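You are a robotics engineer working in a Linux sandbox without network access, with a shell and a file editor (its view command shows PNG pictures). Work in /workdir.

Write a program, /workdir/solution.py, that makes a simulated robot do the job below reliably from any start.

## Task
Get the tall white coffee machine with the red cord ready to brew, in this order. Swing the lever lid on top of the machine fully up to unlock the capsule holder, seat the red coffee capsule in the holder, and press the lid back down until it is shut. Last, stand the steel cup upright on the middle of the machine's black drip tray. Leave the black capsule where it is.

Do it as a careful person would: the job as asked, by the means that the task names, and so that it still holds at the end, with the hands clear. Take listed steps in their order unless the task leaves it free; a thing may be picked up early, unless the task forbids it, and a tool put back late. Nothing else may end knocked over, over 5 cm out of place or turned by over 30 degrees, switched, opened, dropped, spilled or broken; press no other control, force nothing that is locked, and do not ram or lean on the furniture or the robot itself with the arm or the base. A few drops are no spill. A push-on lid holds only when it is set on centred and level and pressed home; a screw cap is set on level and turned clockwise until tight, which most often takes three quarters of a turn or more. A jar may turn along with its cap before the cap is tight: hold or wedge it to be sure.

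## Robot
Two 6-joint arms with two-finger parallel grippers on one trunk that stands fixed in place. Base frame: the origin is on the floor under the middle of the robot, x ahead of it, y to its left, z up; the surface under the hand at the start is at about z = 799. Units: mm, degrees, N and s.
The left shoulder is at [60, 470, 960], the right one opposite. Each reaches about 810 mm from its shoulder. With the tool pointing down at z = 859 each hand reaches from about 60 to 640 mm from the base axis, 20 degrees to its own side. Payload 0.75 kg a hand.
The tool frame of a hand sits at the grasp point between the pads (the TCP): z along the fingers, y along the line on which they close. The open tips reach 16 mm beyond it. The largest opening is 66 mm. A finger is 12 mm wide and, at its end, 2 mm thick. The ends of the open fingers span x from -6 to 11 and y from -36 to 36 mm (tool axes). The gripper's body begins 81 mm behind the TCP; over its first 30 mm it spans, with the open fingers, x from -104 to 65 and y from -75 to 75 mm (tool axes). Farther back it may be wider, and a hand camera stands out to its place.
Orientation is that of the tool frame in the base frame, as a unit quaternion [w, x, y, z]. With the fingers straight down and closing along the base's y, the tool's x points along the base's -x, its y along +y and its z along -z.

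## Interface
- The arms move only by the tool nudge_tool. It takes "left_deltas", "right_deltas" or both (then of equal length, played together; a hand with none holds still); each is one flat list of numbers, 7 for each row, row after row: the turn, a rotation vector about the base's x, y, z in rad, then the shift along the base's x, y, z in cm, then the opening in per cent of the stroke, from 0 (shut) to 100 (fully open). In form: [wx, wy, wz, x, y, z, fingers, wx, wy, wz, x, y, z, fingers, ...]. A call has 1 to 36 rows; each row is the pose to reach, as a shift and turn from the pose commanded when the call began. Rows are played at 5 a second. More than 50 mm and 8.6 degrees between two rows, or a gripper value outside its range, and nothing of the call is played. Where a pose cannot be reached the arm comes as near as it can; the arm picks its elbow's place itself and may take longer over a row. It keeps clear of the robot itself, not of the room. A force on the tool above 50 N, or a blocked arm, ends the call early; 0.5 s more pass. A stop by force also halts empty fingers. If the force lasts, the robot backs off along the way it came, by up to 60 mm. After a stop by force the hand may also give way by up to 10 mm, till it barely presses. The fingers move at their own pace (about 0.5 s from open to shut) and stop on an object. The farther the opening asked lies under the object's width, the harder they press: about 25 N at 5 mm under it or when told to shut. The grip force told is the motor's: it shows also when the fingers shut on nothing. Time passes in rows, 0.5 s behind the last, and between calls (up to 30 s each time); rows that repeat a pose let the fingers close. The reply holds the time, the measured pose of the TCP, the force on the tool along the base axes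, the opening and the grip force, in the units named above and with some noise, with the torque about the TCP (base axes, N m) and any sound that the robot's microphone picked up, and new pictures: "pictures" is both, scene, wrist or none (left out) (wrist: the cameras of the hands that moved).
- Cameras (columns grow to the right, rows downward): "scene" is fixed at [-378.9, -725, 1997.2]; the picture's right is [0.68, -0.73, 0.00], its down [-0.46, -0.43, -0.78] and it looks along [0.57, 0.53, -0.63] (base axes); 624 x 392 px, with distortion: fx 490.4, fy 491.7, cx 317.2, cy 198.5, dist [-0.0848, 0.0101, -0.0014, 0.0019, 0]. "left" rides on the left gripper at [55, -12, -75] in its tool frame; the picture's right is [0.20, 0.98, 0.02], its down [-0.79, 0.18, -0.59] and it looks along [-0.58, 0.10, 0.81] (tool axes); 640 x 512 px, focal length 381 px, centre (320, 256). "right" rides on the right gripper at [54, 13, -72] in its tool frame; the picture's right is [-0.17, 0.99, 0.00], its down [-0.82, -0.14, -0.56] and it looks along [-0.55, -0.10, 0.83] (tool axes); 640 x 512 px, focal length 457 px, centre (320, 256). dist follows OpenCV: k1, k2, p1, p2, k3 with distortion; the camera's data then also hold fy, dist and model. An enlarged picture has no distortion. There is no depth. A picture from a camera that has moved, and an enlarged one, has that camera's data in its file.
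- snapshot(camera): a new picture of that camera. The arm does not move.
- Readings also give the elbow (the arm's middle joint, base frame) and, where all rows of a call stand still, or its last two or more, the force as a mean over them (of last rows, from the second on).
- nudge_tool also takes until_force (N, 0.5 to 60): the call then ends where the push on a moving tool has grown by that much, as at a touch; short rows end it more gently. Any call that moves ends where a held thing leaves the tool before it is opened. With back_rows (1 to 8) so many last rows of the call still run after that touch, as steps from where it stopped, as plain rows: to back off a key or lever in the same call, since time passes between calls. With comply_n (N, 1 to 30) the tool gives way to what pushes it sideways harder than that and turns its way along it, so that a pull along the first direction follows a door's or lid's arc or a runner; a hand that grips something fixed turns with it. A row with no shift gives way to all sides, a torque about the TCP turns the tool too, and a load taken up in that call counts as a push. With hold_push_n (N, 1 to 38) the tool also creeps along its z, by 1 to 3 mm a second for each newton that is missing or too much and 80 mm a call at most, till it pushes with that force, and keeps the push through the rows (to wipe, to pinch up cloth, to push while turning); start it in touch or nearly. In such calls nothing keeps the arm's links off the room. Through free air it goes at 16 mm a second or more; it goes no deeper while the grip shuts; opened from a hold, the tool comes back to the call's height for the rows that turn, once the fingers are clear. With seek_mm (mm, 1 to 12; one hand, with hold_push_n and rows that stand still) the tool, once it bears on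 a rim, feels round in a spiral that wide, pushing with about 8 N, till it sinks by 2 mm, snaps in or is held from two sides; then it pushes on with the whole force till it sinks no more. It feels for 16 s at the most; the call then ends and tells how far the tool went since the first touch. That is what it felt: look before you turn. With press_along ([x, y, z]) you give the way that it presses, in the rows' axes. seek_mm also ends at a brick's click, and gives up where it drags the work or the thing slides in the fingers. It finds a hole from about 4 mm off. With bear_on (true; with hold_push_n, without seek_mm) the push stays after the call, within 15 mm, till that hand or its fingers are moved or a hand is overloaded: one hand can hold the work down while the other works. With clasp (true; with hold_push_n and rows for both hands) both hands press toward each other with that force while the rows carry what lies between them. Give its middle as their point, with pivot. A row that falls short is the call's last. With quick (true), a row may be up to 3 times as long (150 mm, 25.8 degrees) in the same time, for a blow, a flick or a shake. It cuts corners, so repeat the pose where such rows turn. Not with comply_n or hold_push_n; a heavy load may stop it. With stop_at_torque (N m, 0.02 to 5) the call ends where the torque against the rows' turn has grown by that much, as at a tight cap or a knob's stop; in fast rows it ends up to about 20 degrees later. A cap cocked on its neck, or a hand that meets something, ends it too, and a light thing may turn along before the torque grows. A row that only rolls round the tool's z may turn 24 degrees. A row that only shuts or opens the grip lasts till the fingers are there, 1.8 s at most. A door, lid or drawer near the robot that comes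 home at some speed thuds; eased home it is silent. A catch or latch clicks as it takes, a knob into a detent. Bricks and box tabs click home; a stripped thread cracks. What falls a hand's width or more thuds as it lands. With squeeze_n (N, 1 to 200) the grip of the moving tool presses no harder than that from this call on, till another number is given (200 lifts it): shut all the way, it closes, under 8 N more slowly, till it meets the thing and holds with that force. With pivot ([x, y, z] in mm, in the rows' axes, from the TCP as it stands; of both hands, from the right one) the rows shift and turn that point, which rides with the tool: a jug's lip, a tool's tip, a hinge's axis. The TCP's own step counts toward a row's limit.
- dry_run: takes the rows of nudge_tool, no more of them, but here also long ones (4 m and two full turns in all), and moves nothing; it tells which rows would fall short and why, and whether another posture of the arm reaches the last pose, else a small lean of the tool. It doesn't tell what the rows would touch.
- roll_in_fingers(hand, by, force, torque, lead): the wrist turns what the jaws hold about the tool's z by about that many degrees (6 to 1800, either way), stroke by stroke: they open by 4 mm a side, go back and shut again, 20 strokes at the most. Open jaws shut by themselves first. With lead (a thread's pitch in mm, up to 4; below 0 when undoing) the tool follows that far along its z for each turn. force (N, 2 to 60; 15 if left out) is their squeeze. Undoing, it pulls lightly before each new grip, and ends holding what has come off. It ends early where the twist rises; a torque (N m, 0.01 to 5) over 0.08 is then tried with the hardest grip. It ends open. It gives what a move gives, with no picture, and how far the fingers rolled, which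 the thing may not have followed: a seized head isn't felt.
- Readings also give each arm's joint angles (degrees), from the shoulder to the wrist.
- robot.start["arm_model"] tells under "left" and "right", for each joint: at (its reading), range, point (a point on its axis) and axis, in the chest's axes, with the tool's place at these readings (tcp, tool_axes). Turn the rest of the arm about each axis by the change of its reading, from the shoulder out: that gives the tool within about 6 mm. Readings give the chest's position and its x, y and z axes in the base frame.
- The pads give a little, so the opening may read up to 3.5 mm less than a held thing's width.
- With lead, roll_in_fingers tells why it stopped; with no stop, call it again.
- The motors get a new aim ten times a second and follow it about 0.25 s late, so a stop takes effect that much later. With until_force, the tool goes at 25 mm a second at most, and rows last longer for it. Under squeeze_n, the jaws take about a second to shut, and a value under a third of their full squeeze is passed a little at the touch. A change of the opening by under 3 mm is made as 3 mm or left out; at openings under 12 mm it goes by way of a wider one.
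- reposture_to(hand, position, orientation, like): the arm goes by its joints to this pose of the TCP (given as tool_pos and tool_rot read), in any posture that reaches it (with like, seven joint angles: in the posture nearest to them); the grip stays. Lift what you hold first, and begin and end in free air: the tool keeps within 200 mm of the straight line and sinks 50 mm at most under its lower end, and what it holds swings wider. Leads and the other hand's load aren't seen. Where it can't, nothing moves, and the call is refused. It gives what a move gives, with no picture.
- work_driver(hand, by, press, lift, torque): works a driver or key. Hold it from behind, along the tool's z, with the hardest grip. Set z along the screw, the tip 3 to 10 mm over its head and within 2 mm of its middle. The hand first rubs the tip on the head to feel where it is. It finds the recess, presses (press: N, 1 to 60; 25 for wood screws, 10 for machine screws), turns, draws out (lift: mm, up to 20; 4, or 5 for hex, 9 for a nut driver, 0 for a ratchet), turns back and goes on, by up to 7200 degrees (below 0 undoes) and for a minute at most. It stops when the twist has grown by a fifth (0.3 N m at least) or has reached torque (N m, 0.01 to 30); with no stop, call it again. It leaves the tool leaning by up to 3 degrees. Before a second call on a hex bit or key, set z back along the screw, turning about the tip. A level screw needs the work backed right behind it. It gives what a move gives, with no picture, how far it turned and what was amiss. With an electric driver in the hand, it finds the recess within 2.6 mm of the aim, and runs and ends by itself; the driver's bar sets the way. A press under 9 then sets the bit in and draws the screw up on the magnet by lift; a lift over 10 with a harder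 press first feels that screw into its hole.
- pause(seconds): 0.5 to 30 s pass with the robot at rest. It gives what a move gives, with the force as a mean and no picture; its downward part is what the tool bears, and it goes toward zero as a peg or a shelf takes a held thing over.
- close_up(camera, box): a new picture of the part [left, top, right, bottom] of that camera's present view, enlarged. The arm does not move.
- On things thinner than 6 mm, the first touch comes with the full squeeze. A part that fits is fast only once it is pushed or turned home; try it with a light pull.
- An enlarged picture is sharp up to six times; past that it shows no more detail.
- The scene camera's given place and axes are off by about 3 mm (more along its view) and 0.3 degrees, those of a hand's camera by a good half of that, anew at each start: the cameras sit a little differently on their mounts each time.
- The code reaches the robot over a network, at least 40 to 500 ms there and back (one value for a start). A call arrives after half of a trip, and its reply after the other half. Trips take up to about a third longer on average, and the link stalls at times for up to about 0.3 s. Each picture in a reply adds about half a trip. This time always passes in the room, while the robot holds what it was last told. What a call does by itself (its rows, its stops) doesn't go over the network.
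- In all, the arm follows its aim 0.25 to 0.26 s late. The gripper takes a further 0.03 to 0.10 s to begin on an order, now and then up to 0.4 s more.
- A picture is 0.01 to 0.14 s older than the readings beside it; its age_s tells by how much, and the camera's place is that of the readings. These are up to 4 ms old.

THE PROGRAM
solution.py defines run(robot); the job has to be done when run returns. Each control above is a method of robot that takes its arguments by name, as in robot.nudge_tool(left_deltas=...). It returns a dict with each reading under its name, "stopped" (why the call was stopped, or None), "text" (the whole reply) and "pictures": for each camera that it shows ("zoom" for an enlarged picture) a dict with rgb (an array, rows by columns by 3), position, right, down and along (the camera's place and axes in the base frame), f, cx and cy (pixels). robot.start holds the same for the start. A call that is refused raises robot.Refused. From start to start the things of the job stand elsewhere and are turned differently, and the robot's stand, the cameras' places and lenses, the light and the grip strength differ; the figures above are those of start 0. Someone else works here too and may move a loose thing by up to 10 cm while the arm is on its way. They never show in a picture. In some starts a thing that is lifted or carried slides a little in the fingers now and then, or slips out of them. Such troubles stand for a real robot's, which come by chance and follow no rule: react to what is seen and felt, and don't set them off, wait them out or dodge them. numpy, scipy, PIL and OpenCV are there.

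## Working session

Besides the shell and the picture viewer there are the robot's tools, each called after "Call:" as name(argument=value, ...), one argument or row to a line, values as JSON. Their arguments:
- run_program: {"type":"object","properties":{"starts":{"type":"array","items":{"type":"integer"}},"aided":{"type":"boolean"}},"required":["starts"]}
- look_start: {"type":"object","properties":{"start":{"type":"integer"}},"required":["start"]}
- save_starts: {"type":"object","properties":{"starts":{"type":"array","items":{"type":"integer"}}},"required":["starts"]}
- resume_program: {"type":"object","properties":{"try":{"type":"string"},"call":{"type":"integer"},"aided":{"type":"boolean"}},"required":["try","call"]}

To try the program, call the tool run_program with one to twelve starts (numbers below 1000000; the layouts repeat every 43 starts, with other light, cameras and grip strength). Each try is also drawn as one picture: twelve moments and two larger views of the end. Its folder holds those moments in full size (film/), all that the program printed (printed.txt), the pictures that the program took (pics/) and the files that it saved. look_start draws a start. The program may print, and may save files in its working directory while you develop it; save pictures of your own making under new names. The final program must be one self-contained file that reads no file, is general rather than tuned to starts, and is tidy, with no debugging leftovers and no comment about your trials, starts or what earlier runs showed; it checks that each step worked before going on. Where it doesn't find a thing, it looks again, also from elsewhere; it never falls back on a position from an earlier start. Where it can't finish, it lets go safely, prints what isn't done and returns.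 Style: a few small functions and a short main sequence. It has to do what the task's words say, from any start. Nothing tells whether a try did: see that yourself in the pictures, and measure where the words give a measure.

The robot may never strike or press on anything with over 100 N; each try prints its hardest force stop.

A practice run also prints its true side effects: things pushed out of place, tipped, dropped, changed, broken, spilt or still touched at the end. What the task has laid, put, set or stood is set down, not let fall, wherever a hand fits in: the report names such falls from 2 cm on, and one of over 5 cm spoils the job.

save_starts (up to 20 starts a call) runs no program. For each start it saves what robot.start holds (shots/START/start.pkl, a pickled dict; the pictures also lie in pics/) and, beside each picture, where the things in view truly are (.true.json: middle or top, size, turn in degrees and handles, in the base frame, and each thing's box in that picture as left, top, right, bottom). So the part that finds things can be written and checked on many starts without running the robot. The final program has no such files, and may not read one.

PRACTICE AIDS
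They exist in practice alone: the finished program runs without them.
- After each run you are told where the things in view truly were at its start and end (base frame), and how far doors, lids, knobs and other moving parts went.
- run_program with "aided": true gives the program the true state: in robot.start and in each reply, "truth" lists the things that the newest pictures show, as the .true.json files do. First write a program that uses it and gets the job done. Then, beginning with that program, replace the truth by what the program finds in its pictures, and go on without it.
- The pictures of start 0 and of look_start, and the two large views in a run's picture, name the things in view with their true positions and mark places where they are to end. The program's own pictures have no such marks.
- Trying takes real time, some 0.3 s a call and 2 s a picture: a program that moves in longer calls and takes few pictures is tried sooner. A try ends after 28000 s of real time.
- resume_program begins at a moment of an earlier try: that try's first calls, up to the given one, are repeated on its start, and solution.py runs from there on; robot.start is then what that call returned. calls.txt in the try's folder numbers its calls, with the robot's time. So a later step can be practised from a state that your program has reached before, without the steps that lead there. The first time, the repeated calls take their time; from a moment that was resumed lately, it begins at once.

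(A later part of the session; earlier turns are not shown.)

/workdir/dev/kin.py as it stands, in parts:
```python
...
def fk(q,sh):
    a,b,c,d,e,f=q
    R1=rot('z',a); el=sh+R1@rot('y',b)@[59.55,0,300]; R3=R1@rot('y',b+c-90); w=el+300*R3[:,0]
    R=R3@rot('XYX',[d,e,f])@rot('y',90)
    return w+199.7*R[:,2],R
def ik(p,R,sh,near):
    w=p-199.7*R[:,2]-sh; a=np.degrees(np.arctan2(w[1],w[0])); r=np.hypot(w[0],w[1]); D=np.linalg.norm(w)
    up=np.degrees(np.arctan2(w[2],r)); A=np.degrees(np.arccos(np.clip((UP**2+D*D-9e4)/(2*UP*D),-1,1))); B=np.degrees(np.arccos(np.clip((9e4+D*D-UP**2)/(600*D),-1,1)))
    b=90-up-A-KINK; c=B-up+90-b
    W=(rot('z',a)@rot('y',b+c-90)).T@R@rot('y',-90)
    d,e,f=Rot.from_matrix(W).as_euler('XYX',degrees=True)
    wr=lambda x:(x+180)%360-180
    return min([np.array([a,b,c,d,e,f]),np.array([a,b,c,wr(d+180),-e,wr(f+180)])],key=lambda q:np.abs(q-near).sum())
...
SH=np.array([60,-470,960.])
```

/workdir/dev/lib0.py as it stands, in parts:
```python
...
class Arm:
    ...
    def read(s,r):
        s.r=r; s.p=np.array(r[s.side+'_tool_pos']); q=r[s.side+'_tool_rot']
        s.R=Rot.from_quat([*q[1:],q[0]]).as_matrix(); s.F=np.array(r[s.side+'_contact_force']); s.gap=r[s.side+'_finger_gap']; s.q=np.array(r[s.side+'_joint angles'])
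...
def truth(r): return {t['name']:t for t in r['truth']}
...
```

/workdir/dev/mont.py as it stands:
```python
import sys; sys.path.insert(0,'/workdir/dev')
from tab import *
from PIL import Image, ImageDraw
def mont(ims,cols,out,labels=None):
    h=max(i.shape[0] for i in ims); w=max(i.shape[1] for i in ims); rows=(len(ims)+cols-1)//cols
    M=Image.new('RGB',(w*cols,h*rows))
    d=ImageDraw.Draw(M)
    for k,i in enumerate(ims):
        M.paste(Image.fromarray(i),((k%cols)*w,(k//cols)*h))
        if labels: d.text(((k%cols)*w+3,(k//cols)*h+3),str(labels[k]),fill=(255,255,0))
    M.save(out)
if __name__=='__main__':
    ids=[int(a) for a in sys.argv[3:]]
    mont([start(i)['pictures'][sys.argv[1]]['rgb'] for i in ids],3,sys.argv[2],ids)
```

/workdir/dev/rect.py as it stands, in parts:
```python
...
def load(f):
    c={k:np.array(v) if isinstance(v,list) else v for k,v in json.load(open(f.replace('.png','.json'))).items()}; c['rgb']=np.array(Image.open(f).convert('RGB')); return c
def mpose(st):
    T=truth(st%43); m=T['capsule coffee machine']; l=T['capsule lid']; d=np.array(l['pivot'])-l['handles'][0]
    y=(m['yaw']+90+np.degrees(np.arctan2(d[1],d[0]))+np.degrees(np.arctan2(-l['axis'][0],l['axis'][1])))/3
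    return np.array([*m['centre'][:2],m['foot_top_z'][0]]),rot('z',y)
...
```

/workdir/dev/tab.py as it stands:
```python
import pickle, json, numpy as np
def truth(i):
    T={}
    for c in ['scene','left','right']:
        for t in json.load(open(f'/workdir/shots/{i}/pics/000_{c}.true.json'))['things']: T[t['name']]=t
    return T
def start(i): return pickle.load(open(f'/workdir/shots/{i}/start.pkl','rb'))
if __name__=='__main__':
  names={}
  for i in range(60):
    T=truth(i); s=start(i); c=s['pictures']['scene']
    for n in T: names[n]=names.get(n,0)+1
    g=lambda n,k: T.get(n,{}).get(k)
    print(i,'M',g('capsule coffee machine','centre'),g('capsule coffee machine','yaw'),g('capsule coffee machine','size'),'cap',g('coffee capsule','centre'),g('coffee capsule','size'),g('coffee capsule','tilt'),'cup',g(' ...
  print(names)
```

View /workdir/dev/m1.png

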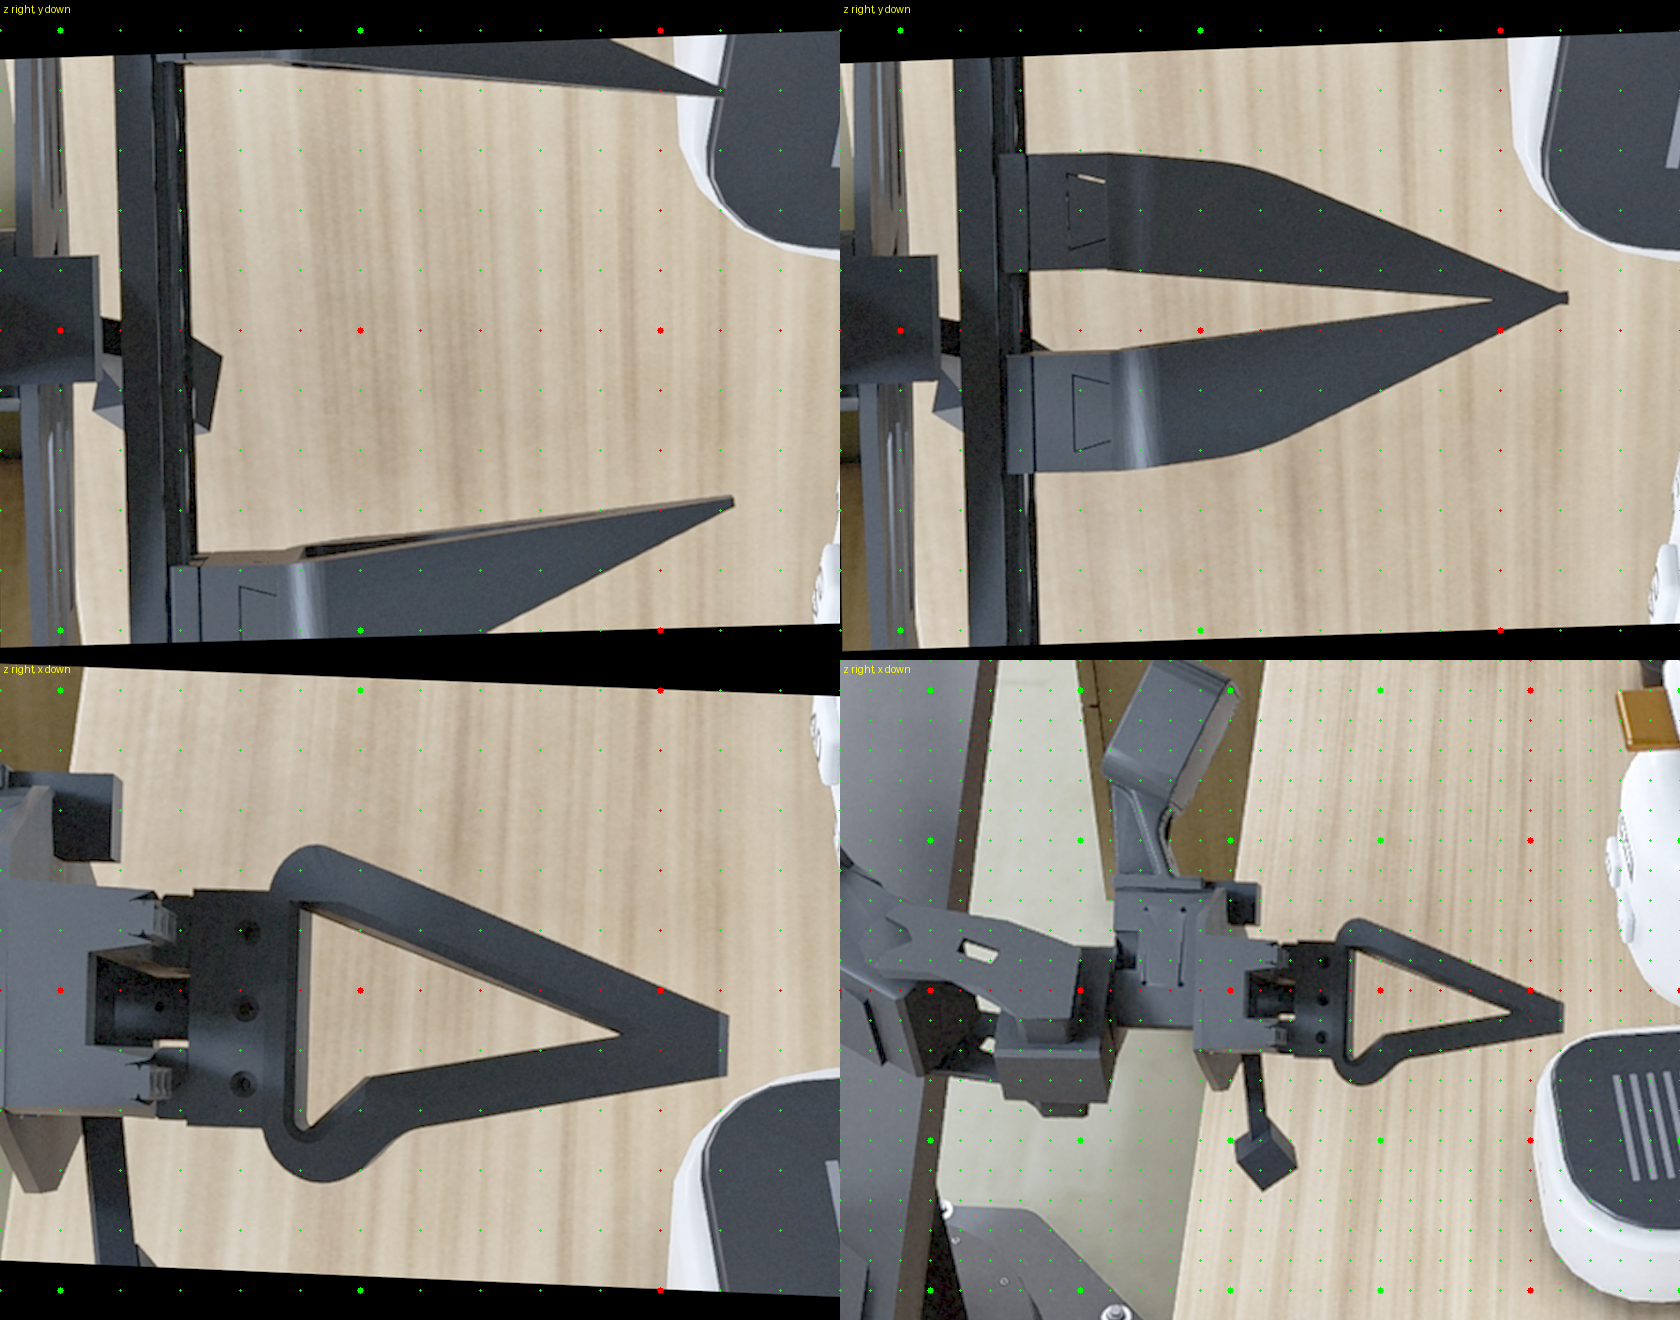

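```bash
cd /workdir/dev && cat > pe2.py <<'E'
from kin import *
import pickle
from scipy.optimize import least_squares
D,res,_=pickle.load(open('ba.pkl','rb'))
for st in (3,21):
    dat=[]
    for r in res:
        if r['st']!=st: continue
        q=ik(r['p'],r['R'],SH,r['q'][[0,1,3,4,5,6]]); E=r['E']
        dat.append((q,E[:3,:3]@r['p']+E[:3,3],E[:3,:3]@r['R'],r))
    def f(x):
        o=[]
        for q,p,R,r in dat:
            pp,RR=fk(q+x[:6],SH); pp=pp+x[6:9]+RR@x[9:12]; RR=RR@Rot.from_rotvec(x[12:15],degrees=True).as_matrix()
            o.append([*(p-pp),*(3*Rot.from_matrix(R@RR.T).as_rotvec(degrees=True))])
        return np.array(o)
    s=least_squares(lambda x:np.r_[f(x).ravel(),x/10],np.zeros(15),loss='soft_l1')
    print(st,s.x.round(1)); 
    for (q,p,R,r),e in zip(dat,f(s.x)): print(r['p'].round(),q.round(),(p-r['p']).round(1),Rot.from_matrix(r['E'][:3,:3]).as_rotvec(degrees=True).round(1),(e/[1,1,1,3,3,3]).round(1))
E
python3 pe2.py | sed 's/\. / /g; s/  */ /g'
```

```text
3 [ 0.5 0.9 -0.1 -3.4 -1.5 0.4 -8.2 9.9 4.4 -4.4 -6.5 -3.6 -0.2 0.6 0.5]
[ 380 -484 1096.] [-12 -20 107 16 74 -46.] [ 1.5 -3 6 ] [-3.6 0.9 -0.7] [-0.8 0.2 1.6 -0.3 0.1 0 ]
[ 376 -484 1076.] [-14 -20 111 20 72 -49.] [ 1.7 -2.2 5.3] [-3.7 1.4 -0.7] [ 0.2 1.4 2 -0.5 0.4 -0.1]
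[ 415 -364 1158.] [21 -3 76 -7 95 29.] [ 5.4 -1.8 6.1] [-2.3 -1.3 -1.1] [ 1.2 -0.2 -0.8 -0 0 -0 ]
[ 388 -484 1087.] [-18 -23 115 30 65 -64.] [ 2.3 -0.3 4 ] [-3.6 2 -0.7] [ 2.4 2.2 1.1 -0.4 0.6 0 ]
[ 419 -456 1126.] [ -1 -9 90 6 84 -21.] [ 3 -2.7 5.2] [-3.3 -0.2 -1 ] [-1.5 0.5 0.3 -0.2 -0.2 0 ]
[ 418 -474 1114.] [ -4 -9 92 6 83 -21.] [ 3.7 -10.6 4.7] [-3 0.1 -0.4] [-0.1 -6.9 -0.1 0.1 -0.1 0.4]
[ 430 -439 1190.] [ 4 3 61 1 109 -12.] [ 6.2 -1.6 2.3] [-3 -0.5 -1.7] [-0.3 0.4 -1.9 -0.2 -0.1 0.2]
[ 392 -377 1098.] [ 25 -21 110 -18 63 46.] [ 3.6 1.6 10.9] [-1.8 -1.4 -0 ] [ 2.9 0.9 0.6 0.1 0.2 -0.4]
[ 410 -398 1040.] [ 16 -23 125 -12 39 26.] [-2.6 2.2 8.8] [-1.9 -1.5 1 ] [-2 0 -0.6 0.2 -0.5 -0.1]
[ 387 -380 1032.] [ 26 -25 129 -28 42 48.] [-2.6 5.1 10.2] [-1.4 -1.9 1.3] [-1.9 0 -1.3 0.4 -0.6 -0.3]
[ 421 -463 1126.] [ -6 -13 95 14 77 -25.] [ 3.9 -12.3 2.5] [-2.1 0.3 0.1] [ 0.9 -8.2 -1.3 0.9 -0.1 1 ]
[ 469 -440 1070.] [ 2 2 87 5 80 -19.] [ 4.1 -13.3 2.9] [-2.2 -0.1 0.5] [ -0.4 -11.1 -0.7 1 0 1 ]
[ 456 -387 1064.] [14 -1 91 -4 76 15.] [ 3.1 -1.6 6.6] [-2.8 -0.9 -0.1] [-0.6 0.2 0.7 -0.1 0 0.1]
[ 434 -392 1040.] [ 16 -7 104 -8 66 23.] [ 2.5 -0.9 8.6] [-2.5 -0.9 0.4] [-0 -0.1 1 -0 0.1 -0 ]
[ 376 -388 1092.] [ 22 -27 116 -14 59 20.] [ 4.2 0.3 11.7] [-1.9 -1.2 0.2] [ 1.6 -1.3 0.3 0.4 0.1 -0.1]
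[ 394 -370 1171.] [20 -7 77 -5 98 20.] [ 6.6 -2.1 5.6] [-2.5 -1.1 -1.4] [ 1.3 -0.6 -1.2 -0.1 0.1 -0.1]
[ 428 -389 1115.] [14 -4 85 -3 87 26.] [ 2.1 -2.1 5.7] [-2.9 -1.2 -0.7] [-1.1 1 0.2 -0.3 -0.2 -0 ]
[ 424 -372 1105.] [17 -6 89 -4 82 31.] [ 4.4 -2.3 6.2] [-2.5 -1 -0.5] [ 1.5 0.3 0.3 -0.1 0.2 -0.1]
[ 401 -409 1040.] [ 11 -25 126 -2 40 13.] [-2.8 0.6 8.2] [-2.2 -1.2 0.8] [-2.3 0 -0.3 0.1 -0.6 0.1]
21 [-1.2 -0.3 0.7 0.2 1.3 0.9 13 7.8 1.1 -6.2 -5.2 -3.7 0.5 0.8 0.9]
[ 193 -662 1096.] [-71 -35 118 18 82 -56.] [9.7 5.1 5.4] [ 2.1 1.5 -2.5] [-0.6 -0.7 2.5 0 0.4 0.1]
[ 188 -658 1080.] [-72 -35 121 19 82 -56.] [10.8 4.6 6.3] [ 2.3 1.7 -2.6] [ 0.4 -1.2 3.5 0.2 0.6 -0 ]
[ 307 -604 1158.] [-23 -20 93 -7 96 33.] [ 3.4 -4 -1 ] [ 1.9 1.9 -3 ] [ 0.9 -3.1 -3.4 0.3 -0.1 0.2]
[ 199 -667 1086.] [-81 -38 125 33 76 -75.] [15.1 4 7.3] [ 2.7 1.7 -1.9] [ 4.2 -2.7 3.4 0.4 1.1 0.4]
[ 242 -671 1121.] [-54 -25 105 8 87 -25.] [6.1 4.6 2.8] [ 1.8 1.6 -2.9] [-1.1 1.5 0.7 -0.2 -0.1 -0.1]
[ 237 -690 1118.] [-57 -24 104 9 85 -26.] [6.1 4.6 3.3] [ 1.8 1.5 -2.8] [-0.7 1.2 1.1 -0.2 -0.1 -0 ]
[ 263 -666 1184.] [-46 -14 81 2 107 -14.] [8 1.7 0.3] [ 1.5 2 -2.8] [ 1.1 0.4 -2.2 -0 0 0.1]
[ 279 -596 1098.] [-16 -38 122 -19 71 51.] [ 2.5 -1.4 0.5] [ 1.8 1.7 -3.8] [ 2.2 -1.1 -0.6 -0.1 0.2 -0.5]
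[ 274 -622 1042.] [-28 -43 137 -13 48 29.] [-0.3 1.3 0.1] [ 2 1 -3.2] [-1.5 0.6 -0.4 -0.3 -0.5 -0.1]
[ 251 -605 1036.] [-19 -51 143 -25 51 45.] [-1.2 0.9 -0.2] [ 1.8 0.7 -3.5] [-1.9 0.5 -0.9 -0.2 -0.6 -0.2]
[ 237 -676 1125.] [-61 -28 108 16 82 -31.] [7.7 4.9 3 ] [ 2.1 1.5 -2.6] [ 0.5 1.4 0.9 -0.2 0.1 0 ]
[ 288 -698 1068.] [-48 -14 104 5 79 -21.] [5.2 2.7 2.6] [ 1.9 2.1 -3 ] [-1 0.6 0.3 0.1 0.2 -0.1]
[ 318 -654 1063.] [-33 -17 108 -4 75 16.] [ 2.1 -0.1 1.3] [ 1.8 2 -3.1] [-0.5 -0 -0.9 0.1 0 0.1]
[ 298 -656 1038.] [-37 -22 118 -2 67 18.] [2.1 0.3 2.3] [ 2.1 2.1 -3.1] [ 0.2 -0.6 0.5 0.1 0.3 -0 ]
[ 265 -591 1092.] [-17 -44 127 -17 67 27.] [ 3.5 -2.6 2 ] [ 2.4 1.6 -3.4] [-0 -2.6 0.3 0.7 -0.1 -0 ]
[ 285 -594 1172.] [-24 -23 92 -6 100 24.] [ 5.1 -3.2 -0.4] [ 1.8 2 -3 ] [ 1.1 -2.5 -2.8 0.3 -0 0.1]
[ 294 -630 1117.] [-32 -22 102 -3 87 28.] [1.9 2.2 1.3] [ 1.5 1.8 -3.2] [ 0 2 -0.6 -0.4 -0.1 -0.1]
[ 288 -616 1110.] [-32 -25 106 -1 85 30.] [2.5 1.2 1.1] [ 1.7 2 -3.1] [ 0.6 1 -0.4 -0.3 0.1 -0.1]
[ 262 -624 1038.] [-36 -45 139 -2 47 13.] [0.8 2.5 0.2] [ 2.1 1 -2.8] [-1.7 0.7 0 -0.4 -0.4 0.1]
```

```bash
mkdir -p /workdir/src && cd /workdir/src && cat > 1_base.py <<'E'
"""Gets the capsule coffee machine ready: lid up, red capsule in, lid down, cup on the tray.

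Units are mm and degrees, poses are 4x4 matrices. The scene camera finds things roughly; a hand's
camera then measures them from close by, which cancels the error in that arm's readings.
"""
from itertools import product

import cv2
import numpy as np
from scipy.ndimage import map_coordinates
from scipy.optimize import least_squares
from scipy.spatial.transform import Rotation

X, Y, Z = np.eye(3)


class Trouble(Exception):
    """A step did not work out; it may be tried again."""


# ---------------------------------------------------------------- geometry

def shift(*offset):
    pose = np.eye(4)
    pose[:3, 3] = np.hstack(offset)
    return pose


def turn(axis, angle=1):
    pose = np.eye(4)
    pose[:3, :3] = cv2.Rodrigues(np.radians(angle * np.asarray(axis, float)))[0]
    return pose


def about(pivot, motion):
    return shift(pivot) @ motion @ shift(-pivot)


def apply(pose, points):
    return np.asarray(points) @ pose[:3, :3].T + pose[:3, 3]


def rotation_between(start, end):
    return Rotation.from_matrix(end[:3, :3] @ start[:3, :3].T).as_rotvec(degrees=True)


def blend(start, end, part):
    """The pose that lies this part of the way from start to end."""
    swing = about(start[:3, 3], turn(rotation_between(start, end), part))
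    return shift(part * (end - start)[:3, 3]) @ swing @ start


def distance(a, b):
    return np.linalg.norm((a - b)[:3, 3])


def heading_of(vector):
    return np.degrees(np.arctan2(vector[1], vector[0]))


def tilt_of(pose):
    return np.degrees(np.arccos(np.clip(pose[2, 2], -1, 1)))


def tool(point, heading, pitch):
    """A hand pose whose fingers point along heading, pitch degrees below level."""
    return shift(point) @ turn(Z, heading) @ turn(Y, 90 + pitch)


def slab(centre, half, radius=0.0, axis=2, steps=4):
    """Corner points of a box whose edges along one axis are rounded."""
    i, j = [k for k in range(3) if k != axis]
    points = []
    for a, b, c in product((-1, 1), repeat=3):
        for angle in np.linspace(0, np.pi / 2, steps + 1 if radius else 1):
            point = np.zeros(3)
            point[i] = a * (half[i] - radius + radius * np.cos(angle))
            point[j] = b * (half[j] - radius + radius * np.sin(angle))
            point[axis] = c * half[axis]
            points.append(point)
    return np.unique(np.round(points, 3), axis=0) + centre


def ring(radius, height, count=32):
    angles = np.linspace(0, 2 * np.pi, count, endpoint=False)
    return np.c_[radius * np.cos(angles), radius * np.sin(angles), np.full(count, height)]


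# ---------------------------------------------------------------- shapes
# The machine's frame: origin on the counter under its middle, x towards its back, z up.
# A part is (corners of a convex solid, +1 if darker than its surroundings, the way it faces).

TRAY = np.array([-77.0, 0, 67])
HOLDER = np.array([-50.0, 0, 305])
HINGE = np.array([25.0, 0, 335])
LID_OPEN = 100
HEAD = np.r_[slab((-32, 0, 257), (83, 60, 32), 40), slab((-32, 0, 257), (71, 48, 48), 28)]
TAB = slab((-110.5, 0, 346), (13, 17, 2.3), 2, axis=1, steps=2)
STRIPES = [(slab(TRAY + 9 * k * X, (2, 34.5, 0)), -1, Z) for k in range(-3, 4)]
BODY_PARTS = [(slab(TRAY, (63, 65, 0), 40), 1, Z),
              (slab((-116.3, 0, 272), (0, 17.7, 6.1)), 1, -X),
              (slab((-13.5, 60.5, 257), (30, 1, 36.3), 17, axis=1), 1, Y),
              (slab((-13.5, -60.5, 257), (30, 1, 36.3), 17, axis=1), 1, -Y)]
SHUT_PARTS = BODY_PARTS + [(TAB, 1, None)]
OPEN_PARTS = BODY_PARTS + [(slab(HOLDER + 6.3 * Z, (29.3, 29.3, 6.3), 1.5, steps=1), 1, None),
                           (slab((27.8, 0, 313.5), (11, 29, 8.5), 1.5, steps=1), 1, None)]

# The capsule's frame: origin in the middle of its flange. The cup's: in the middle of its rim.
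CAPSULE_PARTS = [(np.r_[ring(19.5, -1), ring(19.5, 1)], 1, None),
                 (np.r_[ring(13, -27), ring(17, -1)], 1, None)]

# The finger on the tool's +y side, shut.
FINGER = np.array([(x, y, z) for xs, ys, z in [((-1, 9.5), (0, 2), 16), ((-21, 19), (5, 22), -35),
                                               ((-27, 28), (7, 26), -52), ((-20, 20), (8, 27), -62)]
                   for x in xs for y in ys])
E
cat > 3_vision.py <<'E'


# ---------------------------------------------------------------- fitting shapes to pictures

class View:
    """One picture, its camera, and the solids (base frame) that hide parts of it."""

    def __init__(self, picture, blockers=()):
        self.rgb = cv2.GaussianBlur(np.asarray(picture['rgb'], np.float32), (0, 0), 0.8)
        self.eye = np.array(picture['position'], float)
        self.axes = np.array([picture['right'], picture['down'], picture['along']])
        self.focal = np.array([picture['f'], picture.get('fy', picture['f'])])
        self.centre = np.array([picture['cx'], picture['cy']]) - 0.5
        self.dist = np.array(picture.get('dist', np.zeros(5)), float)
        hidden = np.zeros(self.rgb.shape[:2], np.uint8)
        for solid in blockers:
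            hull = cv2.convexHull(self.pixels(solid).astype(np.int32))
            cv2.fillConvexPoly(hidden, hull, 1)
            cv2.polylines(hidden, [hull], True, 1, 24)
        self.hidden = hidden > 0

    def depth(self, points):
        return (np.asarray(points) - self.eye) @ self.axes[2]

    def pixels(self, points):
        local = (np.asarray(points) - self.eye) @ self.axes.T
        x, y = (local[..., k] / np.maximum(local[..., 2], 5) for k in (0, 1))
        k1, k2, p1, p2, k3 = self.dist
        r = np.minimum(x * x + y * y, 3)
        gain = 1 + r * (k1 + r * (k2 + r * k3)) + 2 * p1 * y + 2 * p2 * x
        return np.stack([x * gain + p2 * r, y * gain + p1 * r], -1) * self.focal + self.centre

    def ray(self, pixel):
        """The step in space for each mm of depth, through this pixel."""
        flat = ((np.asarray(pixel) - self.centre) / self.focal).reshape(1, 1, 2)
        return np.append(cv2.undistortPoints(flat, np.eye(3), self.dist), 1) @ self.axes

    def channel(self, weights):
        return np.where(self.hidden, np.nan, self.rgb @ np.float32(weights))

    def grey(self):
        return self.channel((0, 0.4, 0.6))


def sample(image, pixels):
    return map_coordinates(image, [pixels[..., 1], pixels[..., 0]], order=1, cval=np.nan)


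def covered(view, solid, points):
    """Which points fall, in the picture, on this convex solid."""
    hull = cv2.convexHull(view.pixels(solid).astype(np.float32))
    return np.array([cv2.pointPolygonTest(hull, tuple(p), True) > -1 for p in view.pixels(points)], bool)


def outline(view, solid, spacing):
    """Points on a convex solid's silhouette, with their outward normals in the picture."""
    pixels = view.pixels(solid)
    first = cv2.convexHull(pixels.astype(np.float32), returnPoints=False)[:, 0]
    second = np.roll(first, -1)
    sides = pixels[second] - pixels[first]
    lengths = np.linalg.norm(sides, axis=1) + 1e-9
    ends = np.cumsum(lengths)
    stations = np.linspace(0, ends[-1], int(np.clip(ends[-1] / spacing, 12, 160)), endpoint=False)
    k = np.searchsorted(ends, stations, side='right')
    left = ((ends[k] - stations) / lengths[k])[:, None]
    return solid[first[k]] * left + solid[second[k]] * (1 - left), sides[k, ::-1] * (1, -1) / lengths[k, None]


def contour(view, pose, parts):
    """The visible outline points of all parts, with normals that point from dark to bright."""
    points, normals = [np.zeros((0, 3))], [np.zeros((0, 2))]
    for corners, sign, facing in parts:
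        solid = apply(pose, corners)
        sight = view.eye - solid.mean(0)
        if facing is not None and sight @ pose[:3, :3] @ facing < 0.25 * np.linalg.norm(sight):
            continue
        on, out = outline(view, solid, 4 if sign > 0 else 12)
        seen = sample(view.hidden.astype(np.float32), view.pixels(on)) == 0
        if parts is CAPSULE_PARTS:
            seen &= ~covered(view, apply(pose, next(c for c, _, _ in parts if c is not corners)), on)
        elif facing is Z:
            seen &= ~covered(view, apply(pose, HEAD), on)
        points.append(on[seen])
        normals.append(sign * out[seen])
    return np.concatenate(points), np.concatenate(normals)


def find_edges(image, pixels, normals, reach):
    """How far along each normal the picture turns brighter; NaN where it doesn't."""
    steps = np.arange(-reach - 1, reach + 1.01, 0.25)
    profile = sample(image, pixels[:, None] + steps[:, None] * normals[:, None])
    slope = np.nan_to_num(profile[:, 6:] - profile[:, :-6]) / 1.5
    peak = (slope[:, 1:-1] >= slope[:, 2:]) & (slope[:, 1:-1] >= slope[:, :-2]) & (slope[:, 1:-1] > 3)
    merit = peak * slope[:, 1:-1] * np.exp(-0.5 * (steps[4:-4] / reach) ** 2)
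    return np.where(peak.any(1), steps[4:-4][merit.argmax(1)], np.nan)


def adjust(view, pose, points, misfit, spread, tolerance):
    """Moves pose, by about spread (3 shifts, 3 turns) at most, till the points' misfit is least."""
    def motion(x):
        return shift(x[:3] * spread[:3]) @ about(points.mean(0), turn(x[3:] * spread[3:]))

    def residuals(x):
        miss = misfit(view.pixels(apply(motion(x), points))).ravel() / tolerance
        return np.r_[np.sign(miss) * np.sqrt(np.log1p(miss ** 2)), x]

    return motion(least_squares(residuals, np.zeros(6), ftol=1e-4).x) @ pose


def fit(view, image, pose, parts, spread, reaches=(12, 8, 5, 3)):
    """Draws the parts' outlines onto the picture's edges. Gives the pose and the share that match."""
    for reach in reaches + (None,):
        points, normals = contour(view, pose, parts)
        pixels = view.pixels(points)
        offsets = find_edges(image, pixels, normals, reach or 6)
        found = np.isfinite(offsets)
        if found.sum() < 16:
            return pose, 0.0
        if reach is None:
            return pose, np.mean(np.abs(offsets) < 2)
        edges, across = (pixels + offsets[:, None] * normals)[found], normals[found]
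        pose = adjust(view, pose, points[found], lambda p: ((p - edges) * across).sum(1), spread, reach / 4)


def align(view, image, pose, parts, span):
    """A first match for fit: slides the outlines up to span pixels over the picture."""
    points, normals = contour(view, pose, parts)
    if len(points) < 16:
        return pose
    level = np.log(cv2.GaussianBlur(image, (0, 0), 2) + 25)
    slides = np.array(list(product(np.arange(-span, span + 1, 3), repeat=2)))[:, None]
    pixels = view.pixels(points)
    matches = []
    for roll, scale in product((-4, 0, 4), (0.95, 1, 1.05)):
        placed = scale * (pixels - pixels.mean(0)) @ turn(Z, roll)[:2, :2] + pixels.mean(0)
        some, step = placed[::2] + slides, 4 * normals[::2]
        contrast = np.nan_to_num(sample(level, some + step) - sample(level, some - step), nan=0.2)
        merit = np.clip(contrast, -1, 0.6).mean(1)
        matches.append((merit.max(), placed + slides[merit.argmax()]))
    goal = max(matches, key=lambda match: match[0])[1]
    swing = np.cross(view.ray(pixels.mean(0)), view.ray(goal.mean(0))) / np.sum(view.ray(goal.mean(0)) ** 2)
    motion = about(view.eye, turn(np.degrees(swing)))
    return adjust(view, motion @ pose, apply(motion, points), lambda p: p - goal, (8, 8, 8, 3, 3, 3), 20)


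def peaks(places, scores, apart, count):
    """Indices of the best places that lie apart from each other."""
    scores, best = np.nan_to_num(scores, nan=-np.inf), []
    for _ in range(count):
        best.append(scores.argmax())
        scores[np.linalg.norm(places - places[best[-1]], axis=1) < apart] = -np.inf
    return best


# ---------------------------------------------------------------- recognising things

def machine_likeness(view, white, places, heading):
    """For each place, how well a dark tray and side panels on a white body show there."""
    def shade(points):
        pixels = view.pixels(places[:, None] + apply(turn(Z, heading), points))
        return np.nan_to_num(sample(white, pixels), nan=0.4)

    def contrast(bright, dark):
        return np.quantile(shade(bright), 0.35, axis=1) - np.quantile(shade(dark), 0.65, axis=1)

    merit = contrast(slab(TRAY - 6 * Z, (69, 72, 0), 44, steps=3), ring(48, 0, 10) + TRAY)
    merit += 0.5 * contrast(ring(30, 352, 6) - 45 * X, [TAB.mean(0)])
    for side in (-1, 1):
        panel = np.array([-13.5, 61 * side, 257])
        around = panel + [(-45, 0, -15), (-45, 0, 15), (-65, 0, 0), (42, 0, -15), (42, 0, 15)]
        sight = view.eye - places - 257 * Z
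        facing = sight @ turn(Z, heading)[:3, 1] * side / np.linalg.norm(sight, axis=1)
        merit += np.clip(facing, 0, 0.6) * contrast(around, panel + ring(18, 0, 5)[:, [0, 2, 1]])
    return merit


def machine_candidates(view):
    """Rough poses at which the machine may stand on the counter, facing the robot; best first."""
    white = (view.rgb / np.percentile(view.rgb, 97, axis=(0, 1))).min(2).clip(0, 0.9)

    def search(xs, ys, headings, count):
        places = np.array(list(product(xs, ys, [800.0])))
        merit = np.array([machine_likeness(view, white, places, heading) for heading in headings])
        return [(places[k], headings[merit[:, k].argmax()], merit[:, k].max())
                for k in peaks(places, merit.max(0), 60, count)]

    near = np.arange(-24, 25, 3)
    found = [search(place[0] + near, place[1] + near, heading + near[3:-3], 1)[0] for place, heading, _ in
             search(np.arange(250, 900, 12), np.arange(-1150, 300, 12), np.arange(-72, 49, 12), 6)]
    return [shift(place) @ turn(Z, heading) for place, heading, _ in sorted(found, key=lambda f: -f[2])]


def fit_machine(view, guess, parts, span, spread):
    image = view.grey()
    pose, _ = fit(view, image, align(view, image, guess, parts, span), parts, spread, (12, 12, 8, 5))
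    pose, _ = fit(view, image, pose, parts + STRIPES, spread, (3, 3))
    return fit(view, image, pose, parts, spread, ())


def counter_grid(machine, height):
    """Points at this height over the stretch of counter that lies before the robot."""
    grid = apply(machine, list(product(np.arange(-380, 130, 4), np.arange(-300, 1000, 4), [height])))
    return grid[grid[:, 0] > 150]


def dark_discs(view, places, inner, outer, count):
    """The places at which a dark disc stands out most from a brighter ring around it."""
    level = np.log(view.channel((0.5, 0.4, 0.1)) + 15)
    inside = sample(level, view.pixels(places[:, None] + np.r_[ring(inner, 0, 10), ring(inner / 2, 0, 3)]))
    around = sample(level, view.pixels(places[:, None] + ring(outer, 0, 16)))
    merit = np.quantile(around, 0.2, axis=1) - np.quantile(inside, 0.7, axis=1)
    return [places[k] for k in peaks(places, merit, outer, count) if merit[k] > 0.1]


def red_patches(view):
    """Middle and area of each strongly red patch in the picture."""
    ratio = (view.rgb[..., 1] + 8) / (view.rgb[..., 0] + 8)
    red = ((ratio < 0.48) & (view.rgb[..., 0] > 40) & ~view.hidden).astype(np.uint8)
    patches = []
    for border in cv2.findContours(red, cv2.RETR_EXTERNAL, cv2.CHAIN_APPROX_SIMPLE)[0]:
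        moments = cv2.moments(cv2.convexHull(border))
        if moments['m00'] > 6:
            patches.append((np.array([moments['m10'], moments['m01']]) / moments['m00'], moments['m00']))
    return patches
E
cd ../dev && cat > t1.py <<'E'
import time
exec(open('/workdir/src/1_base.py').read()); exec(open('/workdir/src/3_vision.py').read())
from rect import mpose,truth,start
np.set_printoptions(suppress=True,linewidth=200,precision=2)
cams=[]
for i in range(60):
    s=start(i); v=View(s['pictures']['scene']); o,R=mpose(i); T=truth(i); t=time.time()
    C=machine_candidates(v); e=[np.linalg.norm(apply(c,TRAY)-o-R@TRAY) for c in C]; k=int(np.argmin(e)); M=C[k]
    cup=np.array(T['steel cup']['centre']); D=dark_discs(v,counter_grid(M,80),24,46,4); ec=[np.linalg.norm((d-cup)[:2]) for d in D]
    cap=np.array(T['coffee capsule']['centre']); P=red_patches(v); ep=[np.linalg.norm(p-v.pixels(cap)) for p,a in P]; a=P[int(np.argmin(ep))][1]*(v.depth(cap)/v.focal[0])**2
    ratio=(v.rgb[...,1]+8)/(v.rgb[...,0]+8)
    print(i,'M',k,round(e[k]),round(heading_of(M[:,0])-heading_of(R[:,0])),'cup',np.argmin(ec),round(min(ec)),'cap',round(min(ep)),round(a),'%.2f %.2f'%(np.median(sample(ratio,v.pixels(cap+ring(10,0)))),np.median(sample(ratio,v.pixels(cap+ring(45,0))))),end=' | ' if i%2==0 else '\n')
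    for h in('left','right'):
        c=s['pictures'][h]; q=s[h+'_tool_rot']; Rr=Rotation.from_quat([*q[1:],q[0]]).as_matrix(); cams.append([*((c['position']-s[h+'_tool_pos'])@Rr),*(c['along']@Rr),c['f'],len(c.get('dist',[]))])
print(time.time()-t); cams=np.array(cams)
for c in(cams[::2],cams[1::2]): print(c.min(0),c.max(0))
E
python3 t1.py
```

```text
0 M 1 14 13 cup 0 29 cap 4 757 0.52 0.86 | 1 M 2 6 27 cup 3 352 cap 3 417 0.50 0.80
2 M 1 4 18 cup 0 15 cap 0 292 0.48 0.80 | 3 M 0 5 -2 cup 0 6 cap 1 928 0.32 0.75
4 M 0 3 2 cup 1 3 cap 2 1078 0.35 0.71 | 5 M 0 17 4 cup 2 4 cap 1 912 0.34 0.69
6 M 0 8 2 cup 2 224 cap 2 1086 0.38 0.69 | 7 M 0 7 3 cup 1 7 cap 2 153 0.53 0.86
8 M 0 12 4 cup 0 5 cap 1 441 0.33 0.86 | 9 M 0 16 3 cup 0 7 cap 3 264 0.44 0.80
10 M 2 8 96 cup 2 582 cap 3 984 0.33 0.79 | 11 M 0 9 -7 cup 0 6 cap 1 512 0.41 0.90
12 M 0 8 -3 cup 0 9 cap 2 227 0.51 0.88 | 13 M 0 5 3 cup 0 6 cap 3 829 0.40 0.73
14 M 3 3 -23 cup 3 376 cap 3 1110 0.36 0.73 | 15 M 1 10 9 cup 1 13 cap 2 747 0.42 0.75
16 M 2 8 38 cup 3 212 cap 2 841 0.41 0.90 | 17 M 0 12 2 cup 0 6 cap 2 846 0.35 0.92
18 M 0 4 7 cup 1 9 cap 1 944 0.30 0.84 | 19 M 2 23 28 cup 0 24 cap 4 796 0.36 0.80
20 M 0 5 4 cup 0 6 cap 2 872 0.38 0.79 | 21 M 0 16 10 cup 1 8 cap 3 915 0.48 0.79
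22 M 1 7 7 cup 0 8 cap 1 671 0.37 0.83 | 23 M 3 15 30 cup 1 245 cap 4 352 0.46 0.90
24 M 3 4 -80 cup 1 737 cap 1 722 0.41 0.73 | 25 M 2 29 93 cup 2 514 cap 1 846 0.37 0.81
26 M 0 8 -4 cup 2 694 cap 1 186 0.52 0.85 | 27 M 2 7 -89 cup 3 660 cap 1 744 0.41 0.77
28 M 1 18 -32 cup 1 28 cap 3 989 0.31 0.75 | 29 M 2 10 -36 cup 1 552 cap 0 374 0.39 0.87
30 M 2 14 -61 cup 2 684 cap 0 755 0.41 0.76 | 31 M 3 14 89 cup 3 474 cap 2 658 0.37 0.76
32 M 1 10 4 cup 0 13 cap 3 1000 0.36 0.79 | 33 M 0 16 3 cup 2 2 cap 0 692 0.37 0.83
34 M 0 2 1 cup 0 5 cap 1 846 0.35 0.78 | 35 M 0 9 6 cup 0 5 cap 0 782 0.38 0.79
36 M 0 4 2 cup 3 6 cap 2 897 0.38 0.75 | 37 M 4 20 58 cup 1 478 cap 1 926 0.37 0.74
38 M 0 13 -8 cup 0 7 cap 2 149 0.41 0.85 | 39 M 1 3 -9 cup 1 3 cap 2 228 0.53 0.89
40 M 1 3 25 cup 1 148 cap 1 218 0.46 0.85 | 41 M 1 7 21 cup 3 479 cap 3 920 0.39 0.77
42 M 0 16 9 cup 0 12 cap 2 513 0.47 0.81 | 43 M 0 9 1 cup 0 13 cap 2 387 0.44 0.82
44 M 0 1 0 cup 0 3 cap 1 341 0.39 0.83 | 45 M 0 8 -3 cup 1 6 cap 2 855 0.40 0.85
46 M 0 3 1 cup 1 9 cap 1 711 0.37 0.77 | 47 M 0 12 8 cup 2 7 cap 1 998 0.32 0.77
48 M 0 10 1 cup 2 6 cap 2 895 0.38 0.76 | 49 M 1 15 -16 cup 1 10 cap 1 978 0.29 0.80
50 M 0 7 3 cup 1 3 cap 1 1053 0.32 0.74 | 51 M 0 18 1 cup 0 13 cap 2 149 0.42 0.87
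52 M 2 21 -63 cup 1 623 cap 1 857 0.33 0.79 | 53 M 0 9 3 cup 0 6 cap 2 835 0.43 0.80
54 M 0 6 2 cup 0 5 cap 3 842 0.46 0.87 | 55 M 0 8 6 cup 1 12 cap 2 913 0.44 0.76
56 M 1 3 -15 cup 1 4 cap 1 759 0.38 0.82 | 57 M 0 12 1 cup 2 95 cap 3 113 0.49 0.84
58 M 0 9 0 cup 1 7 cap 1 1040 0.30 0.75 | 59 M 2 3 -88 cup 3 623 cap 2 694 0.45 0.84
0.776221752166748
[ 43.74 -19.1  -76.96  -0.65   0.08   0.75 366.     0.  ] [ 56.59  -6.86 -70.05  -0.51   0.23   0.85 462.4    0.  ]
[ 43.02   8.05 -75.52  -0.65  -0.23   0.75 365.4    0.  ] [ 57.    21.44 -68.97  -0.5   -0.08   0.85 463.     0.  ]
```

```bash
cd /workdir/dev && python3 - <<'E'
s=open('/workdir/src/3_vision.py').read()
s=s.replace('''def red_patches(view):
    """Middle and area of each strongly red patch in the picture."""
    ratio = (view.rgb[..., 1] + 8) / (view.rgb[..., 0] + 8)
    red = ((ratio < 0.48) & (view.rgb[..., 0] > 40) & ~view.hidden).astype(np.uint8)
''','''def red_spots(view, places, count):
    """The places that are much redder than a ring around them."""
    redness = np.log((view.rgb[..., 0] + 8) / (view.rgb[..., 1] + 8))
    inside = sample(redness, view.pixels(places[:, None] + ring(10, 0, 8)))
    around = sample(redness, view.pixels(places[:, None] + ring(45, 0, 12)))
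    merit = np.median(inside, axis=1) - np.quantile(around, 0.8, axis=1)
    return [places[k] for k in peaks(places, merit, 50, count) if merit[k] > 0.15]


def red_patches(view):
    """Middle and area of each strongly red patch in the picture."""
    ratio = (view.rgb[..., 1] + 8) / (view.rgb[..., 0] + 8)
    red = ((ratio < 0.5) & (view.rgb[..., 0] > 40) & ~view.hidden).astype(np.uint8)
''')
open('/workdir/src/3_vision.py','w').write(s)
E
cat > t1.py <<'E'
import time
exec(open('/workdir/src/1_base.py').read()); exec(open('/workdir/src/3_vision.py').read())
from rect import mpose,truth,start,mont
np.set_printoptions(suppress=True,linewidth=200,precision=2)
E=[];ims=[];lab=[]
for i in range(60):
    s=start(i); v=View(s['pictures']['scene']); o,R=mpose(i); T=truth(i); t=time.time()
    C=machine_candidates(v); e=[max(np.linalg.norm(apply(c,p)-o-R@p) for p in(TRAY,HINGE)) for c in C]; k=int(np.argmin(e)); M=shift(o); M[:3,:3]=R
    cup=np.array(T['steel cup']['centre']); D=dark_discs(v,counter_grid(M,80),24,46,4); ec=[np.linalg.norm((d-cup)[:2]) for d in D]
    cap=np.array(T['coffee capsule']['centre']); P=red_spots(v,counter_grid(M,18),3); ep=[np.linalg.norm((p-cap)[:2]) for p in P]
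    E.append([e[k],heading_of(C[k][:,0])-heading_of(R[:,0]),np.argmin(ec),len(D),len(P)])
    if k or e[k]>25 or min(ec)>15 or np.argmin(ep) or min(ep)>15:
        print(i,'M',k,round(e[k]),round(e[0]),'cup',np.argmin(ec),round(min(ec)),'cap',np.argmin(ep),round(min(ep))); im=s['pictures']['scene']['rgb'].copy()
        for d in D: cv2.circle(im,v.pixels(d).astype(int),3,(0,255,0))
        ims.append(im); lab.append(i)
print(np.mean(E,0),np.std(E,0),np.max(E,0),np.min(E,0)); mont(ims[:6],3,'m1.png',lab)
E
python3 t1.py
```

```text
0 M 1 30 31 cup 0 26 cap 0 38
2 M 0 13 13 cup 0 15 cap 0 9
6 M 0 10 10 cup 0 225 cap 0 10
11 M 0 12 12 cup 0 4 cap 0 21
14 M 0 8 8 cup 0 14 cap 0 16
15 M 1 15 36 cup 1 11 cap 0 25
18 M 0 9 9 cup 1 9 cap 0 18
19 M 0 26 26 cup 0 15 cap 0 14
22 M 1 18 26 cup 0 5 cap 0 13
23 M 2 41 144 cup 0 12 cap 0 20
25 M 1 29 34 cup 0 9 cap 0 13
26 M 0 8 8 cup 2 694 cap 0 10
28 M 0 22 22 cup 0 20 cap 0 3
29 M 0 22 22 cup 1 9 cap 0 15
31 M 1 18 21 cup 1 5 cap 0 7
32 M 1 12 25 cup 0 16 cap 0 2
37 M 4 108 138 cup 0 5 cap 0 11
38 M 0 13 13 cup 0 8 cap 1 6
39 M 1 17 28 cup 1 3 cap 0 8
41 M 0 8 8 cup 1 16 cap 0 13
43 M 0 9 9 cup 0 12 cap 0 22
47 M 0 27 27 cup 3 9 cap 0 12
49 M 0 30 30 cup 1 9 cap 0 4
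51 M 0 20 20 cup 0 13 cap 0 23
53 M 0 12 12 cup 0 9 cap 0 20
57 M 0 14 14 cup 2 97 cap 0 6
[15.48  2.61  0.73  4.    2.55] [14.53  9.79  0.85  0.    0.74] [107.57  57.94   3.     4.     3.  ] [  1.03 -33.17   0.     4.     1.  ]
```

```bash
cd /workdir && python3 dev/mont.py scene dev/m1.png 6 23 26 37 57 47
```

```text
(no output)
```

View /workdir/dev/m1.png

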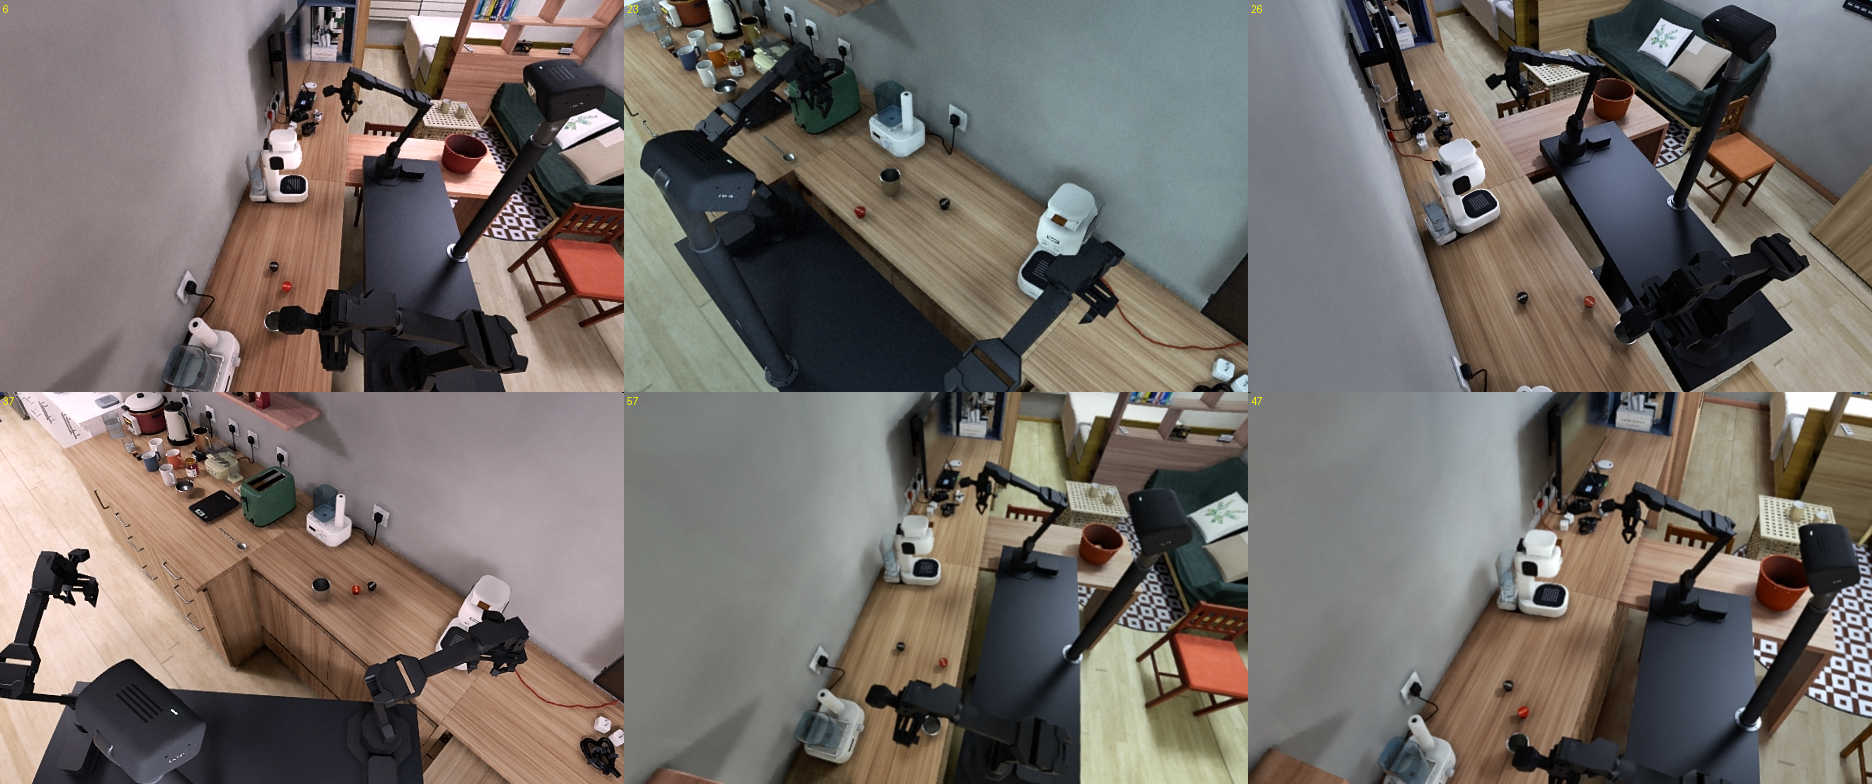

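```bash
cd /workdir/dev && grep -E '^[0-9.]+$' ../runs/009_start29/log.txt; python3 - <<'E'
exec(open('/workdir/src/1_base.py').read()); exec(open('/workdir/src/3_vision.py').read())
from rect import mpose,truth,start
def hit(i,uv,z):
    v=View(start(i)['pictures']['scene']); r=v.ray(np.array(uv,float)); return (v.eye+r*(z-v.eye[2])/r[2]).round()
for z in(833,860):
  print([hit(10,p,z) for p in[(222,184),(516,203),(239,117)]],[hit(26,p,z) for p in[(293,140),(372,122)]],[hit(57,p,z) for p in [(370,160)]])
for i,ps in[(57,[(352,170),(333,280)]),(26,[(300,210),(360,310)]),(37,[(250,195),(370,260)])]:
    o,R=mpose(i); print([((hit(i,p,o[2])-o)@R).round() for p in ps])
E
```

```text
66.0
49.9
33.0
16.9
0.0
[array([ 175., -588.,  833.]), array([155., 614., 833.]), array([-240., -598.,  833.])] [array([ 164., -597.,  833.]), array([-275., -580.,  833.])] [array([ 214., -515.,  833.])]
[array([ 196., -579.,  860.]), array([176., 596., 860.]), array([-210., -589.,  860.])] [array([ 175., -565.,  860.]), array([-252., -549.,  860.])] [array([ 213., -487.,  860.])]
[array([-333.,  -99.,    0.]), array([-257.,  530.,    0.])]
[array([-312.,  156.,    0.]), array([-225.,  625.,    0.])]
[array([-323.,  849.,    0.]), array([-273.,  267.,    0.])]
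```

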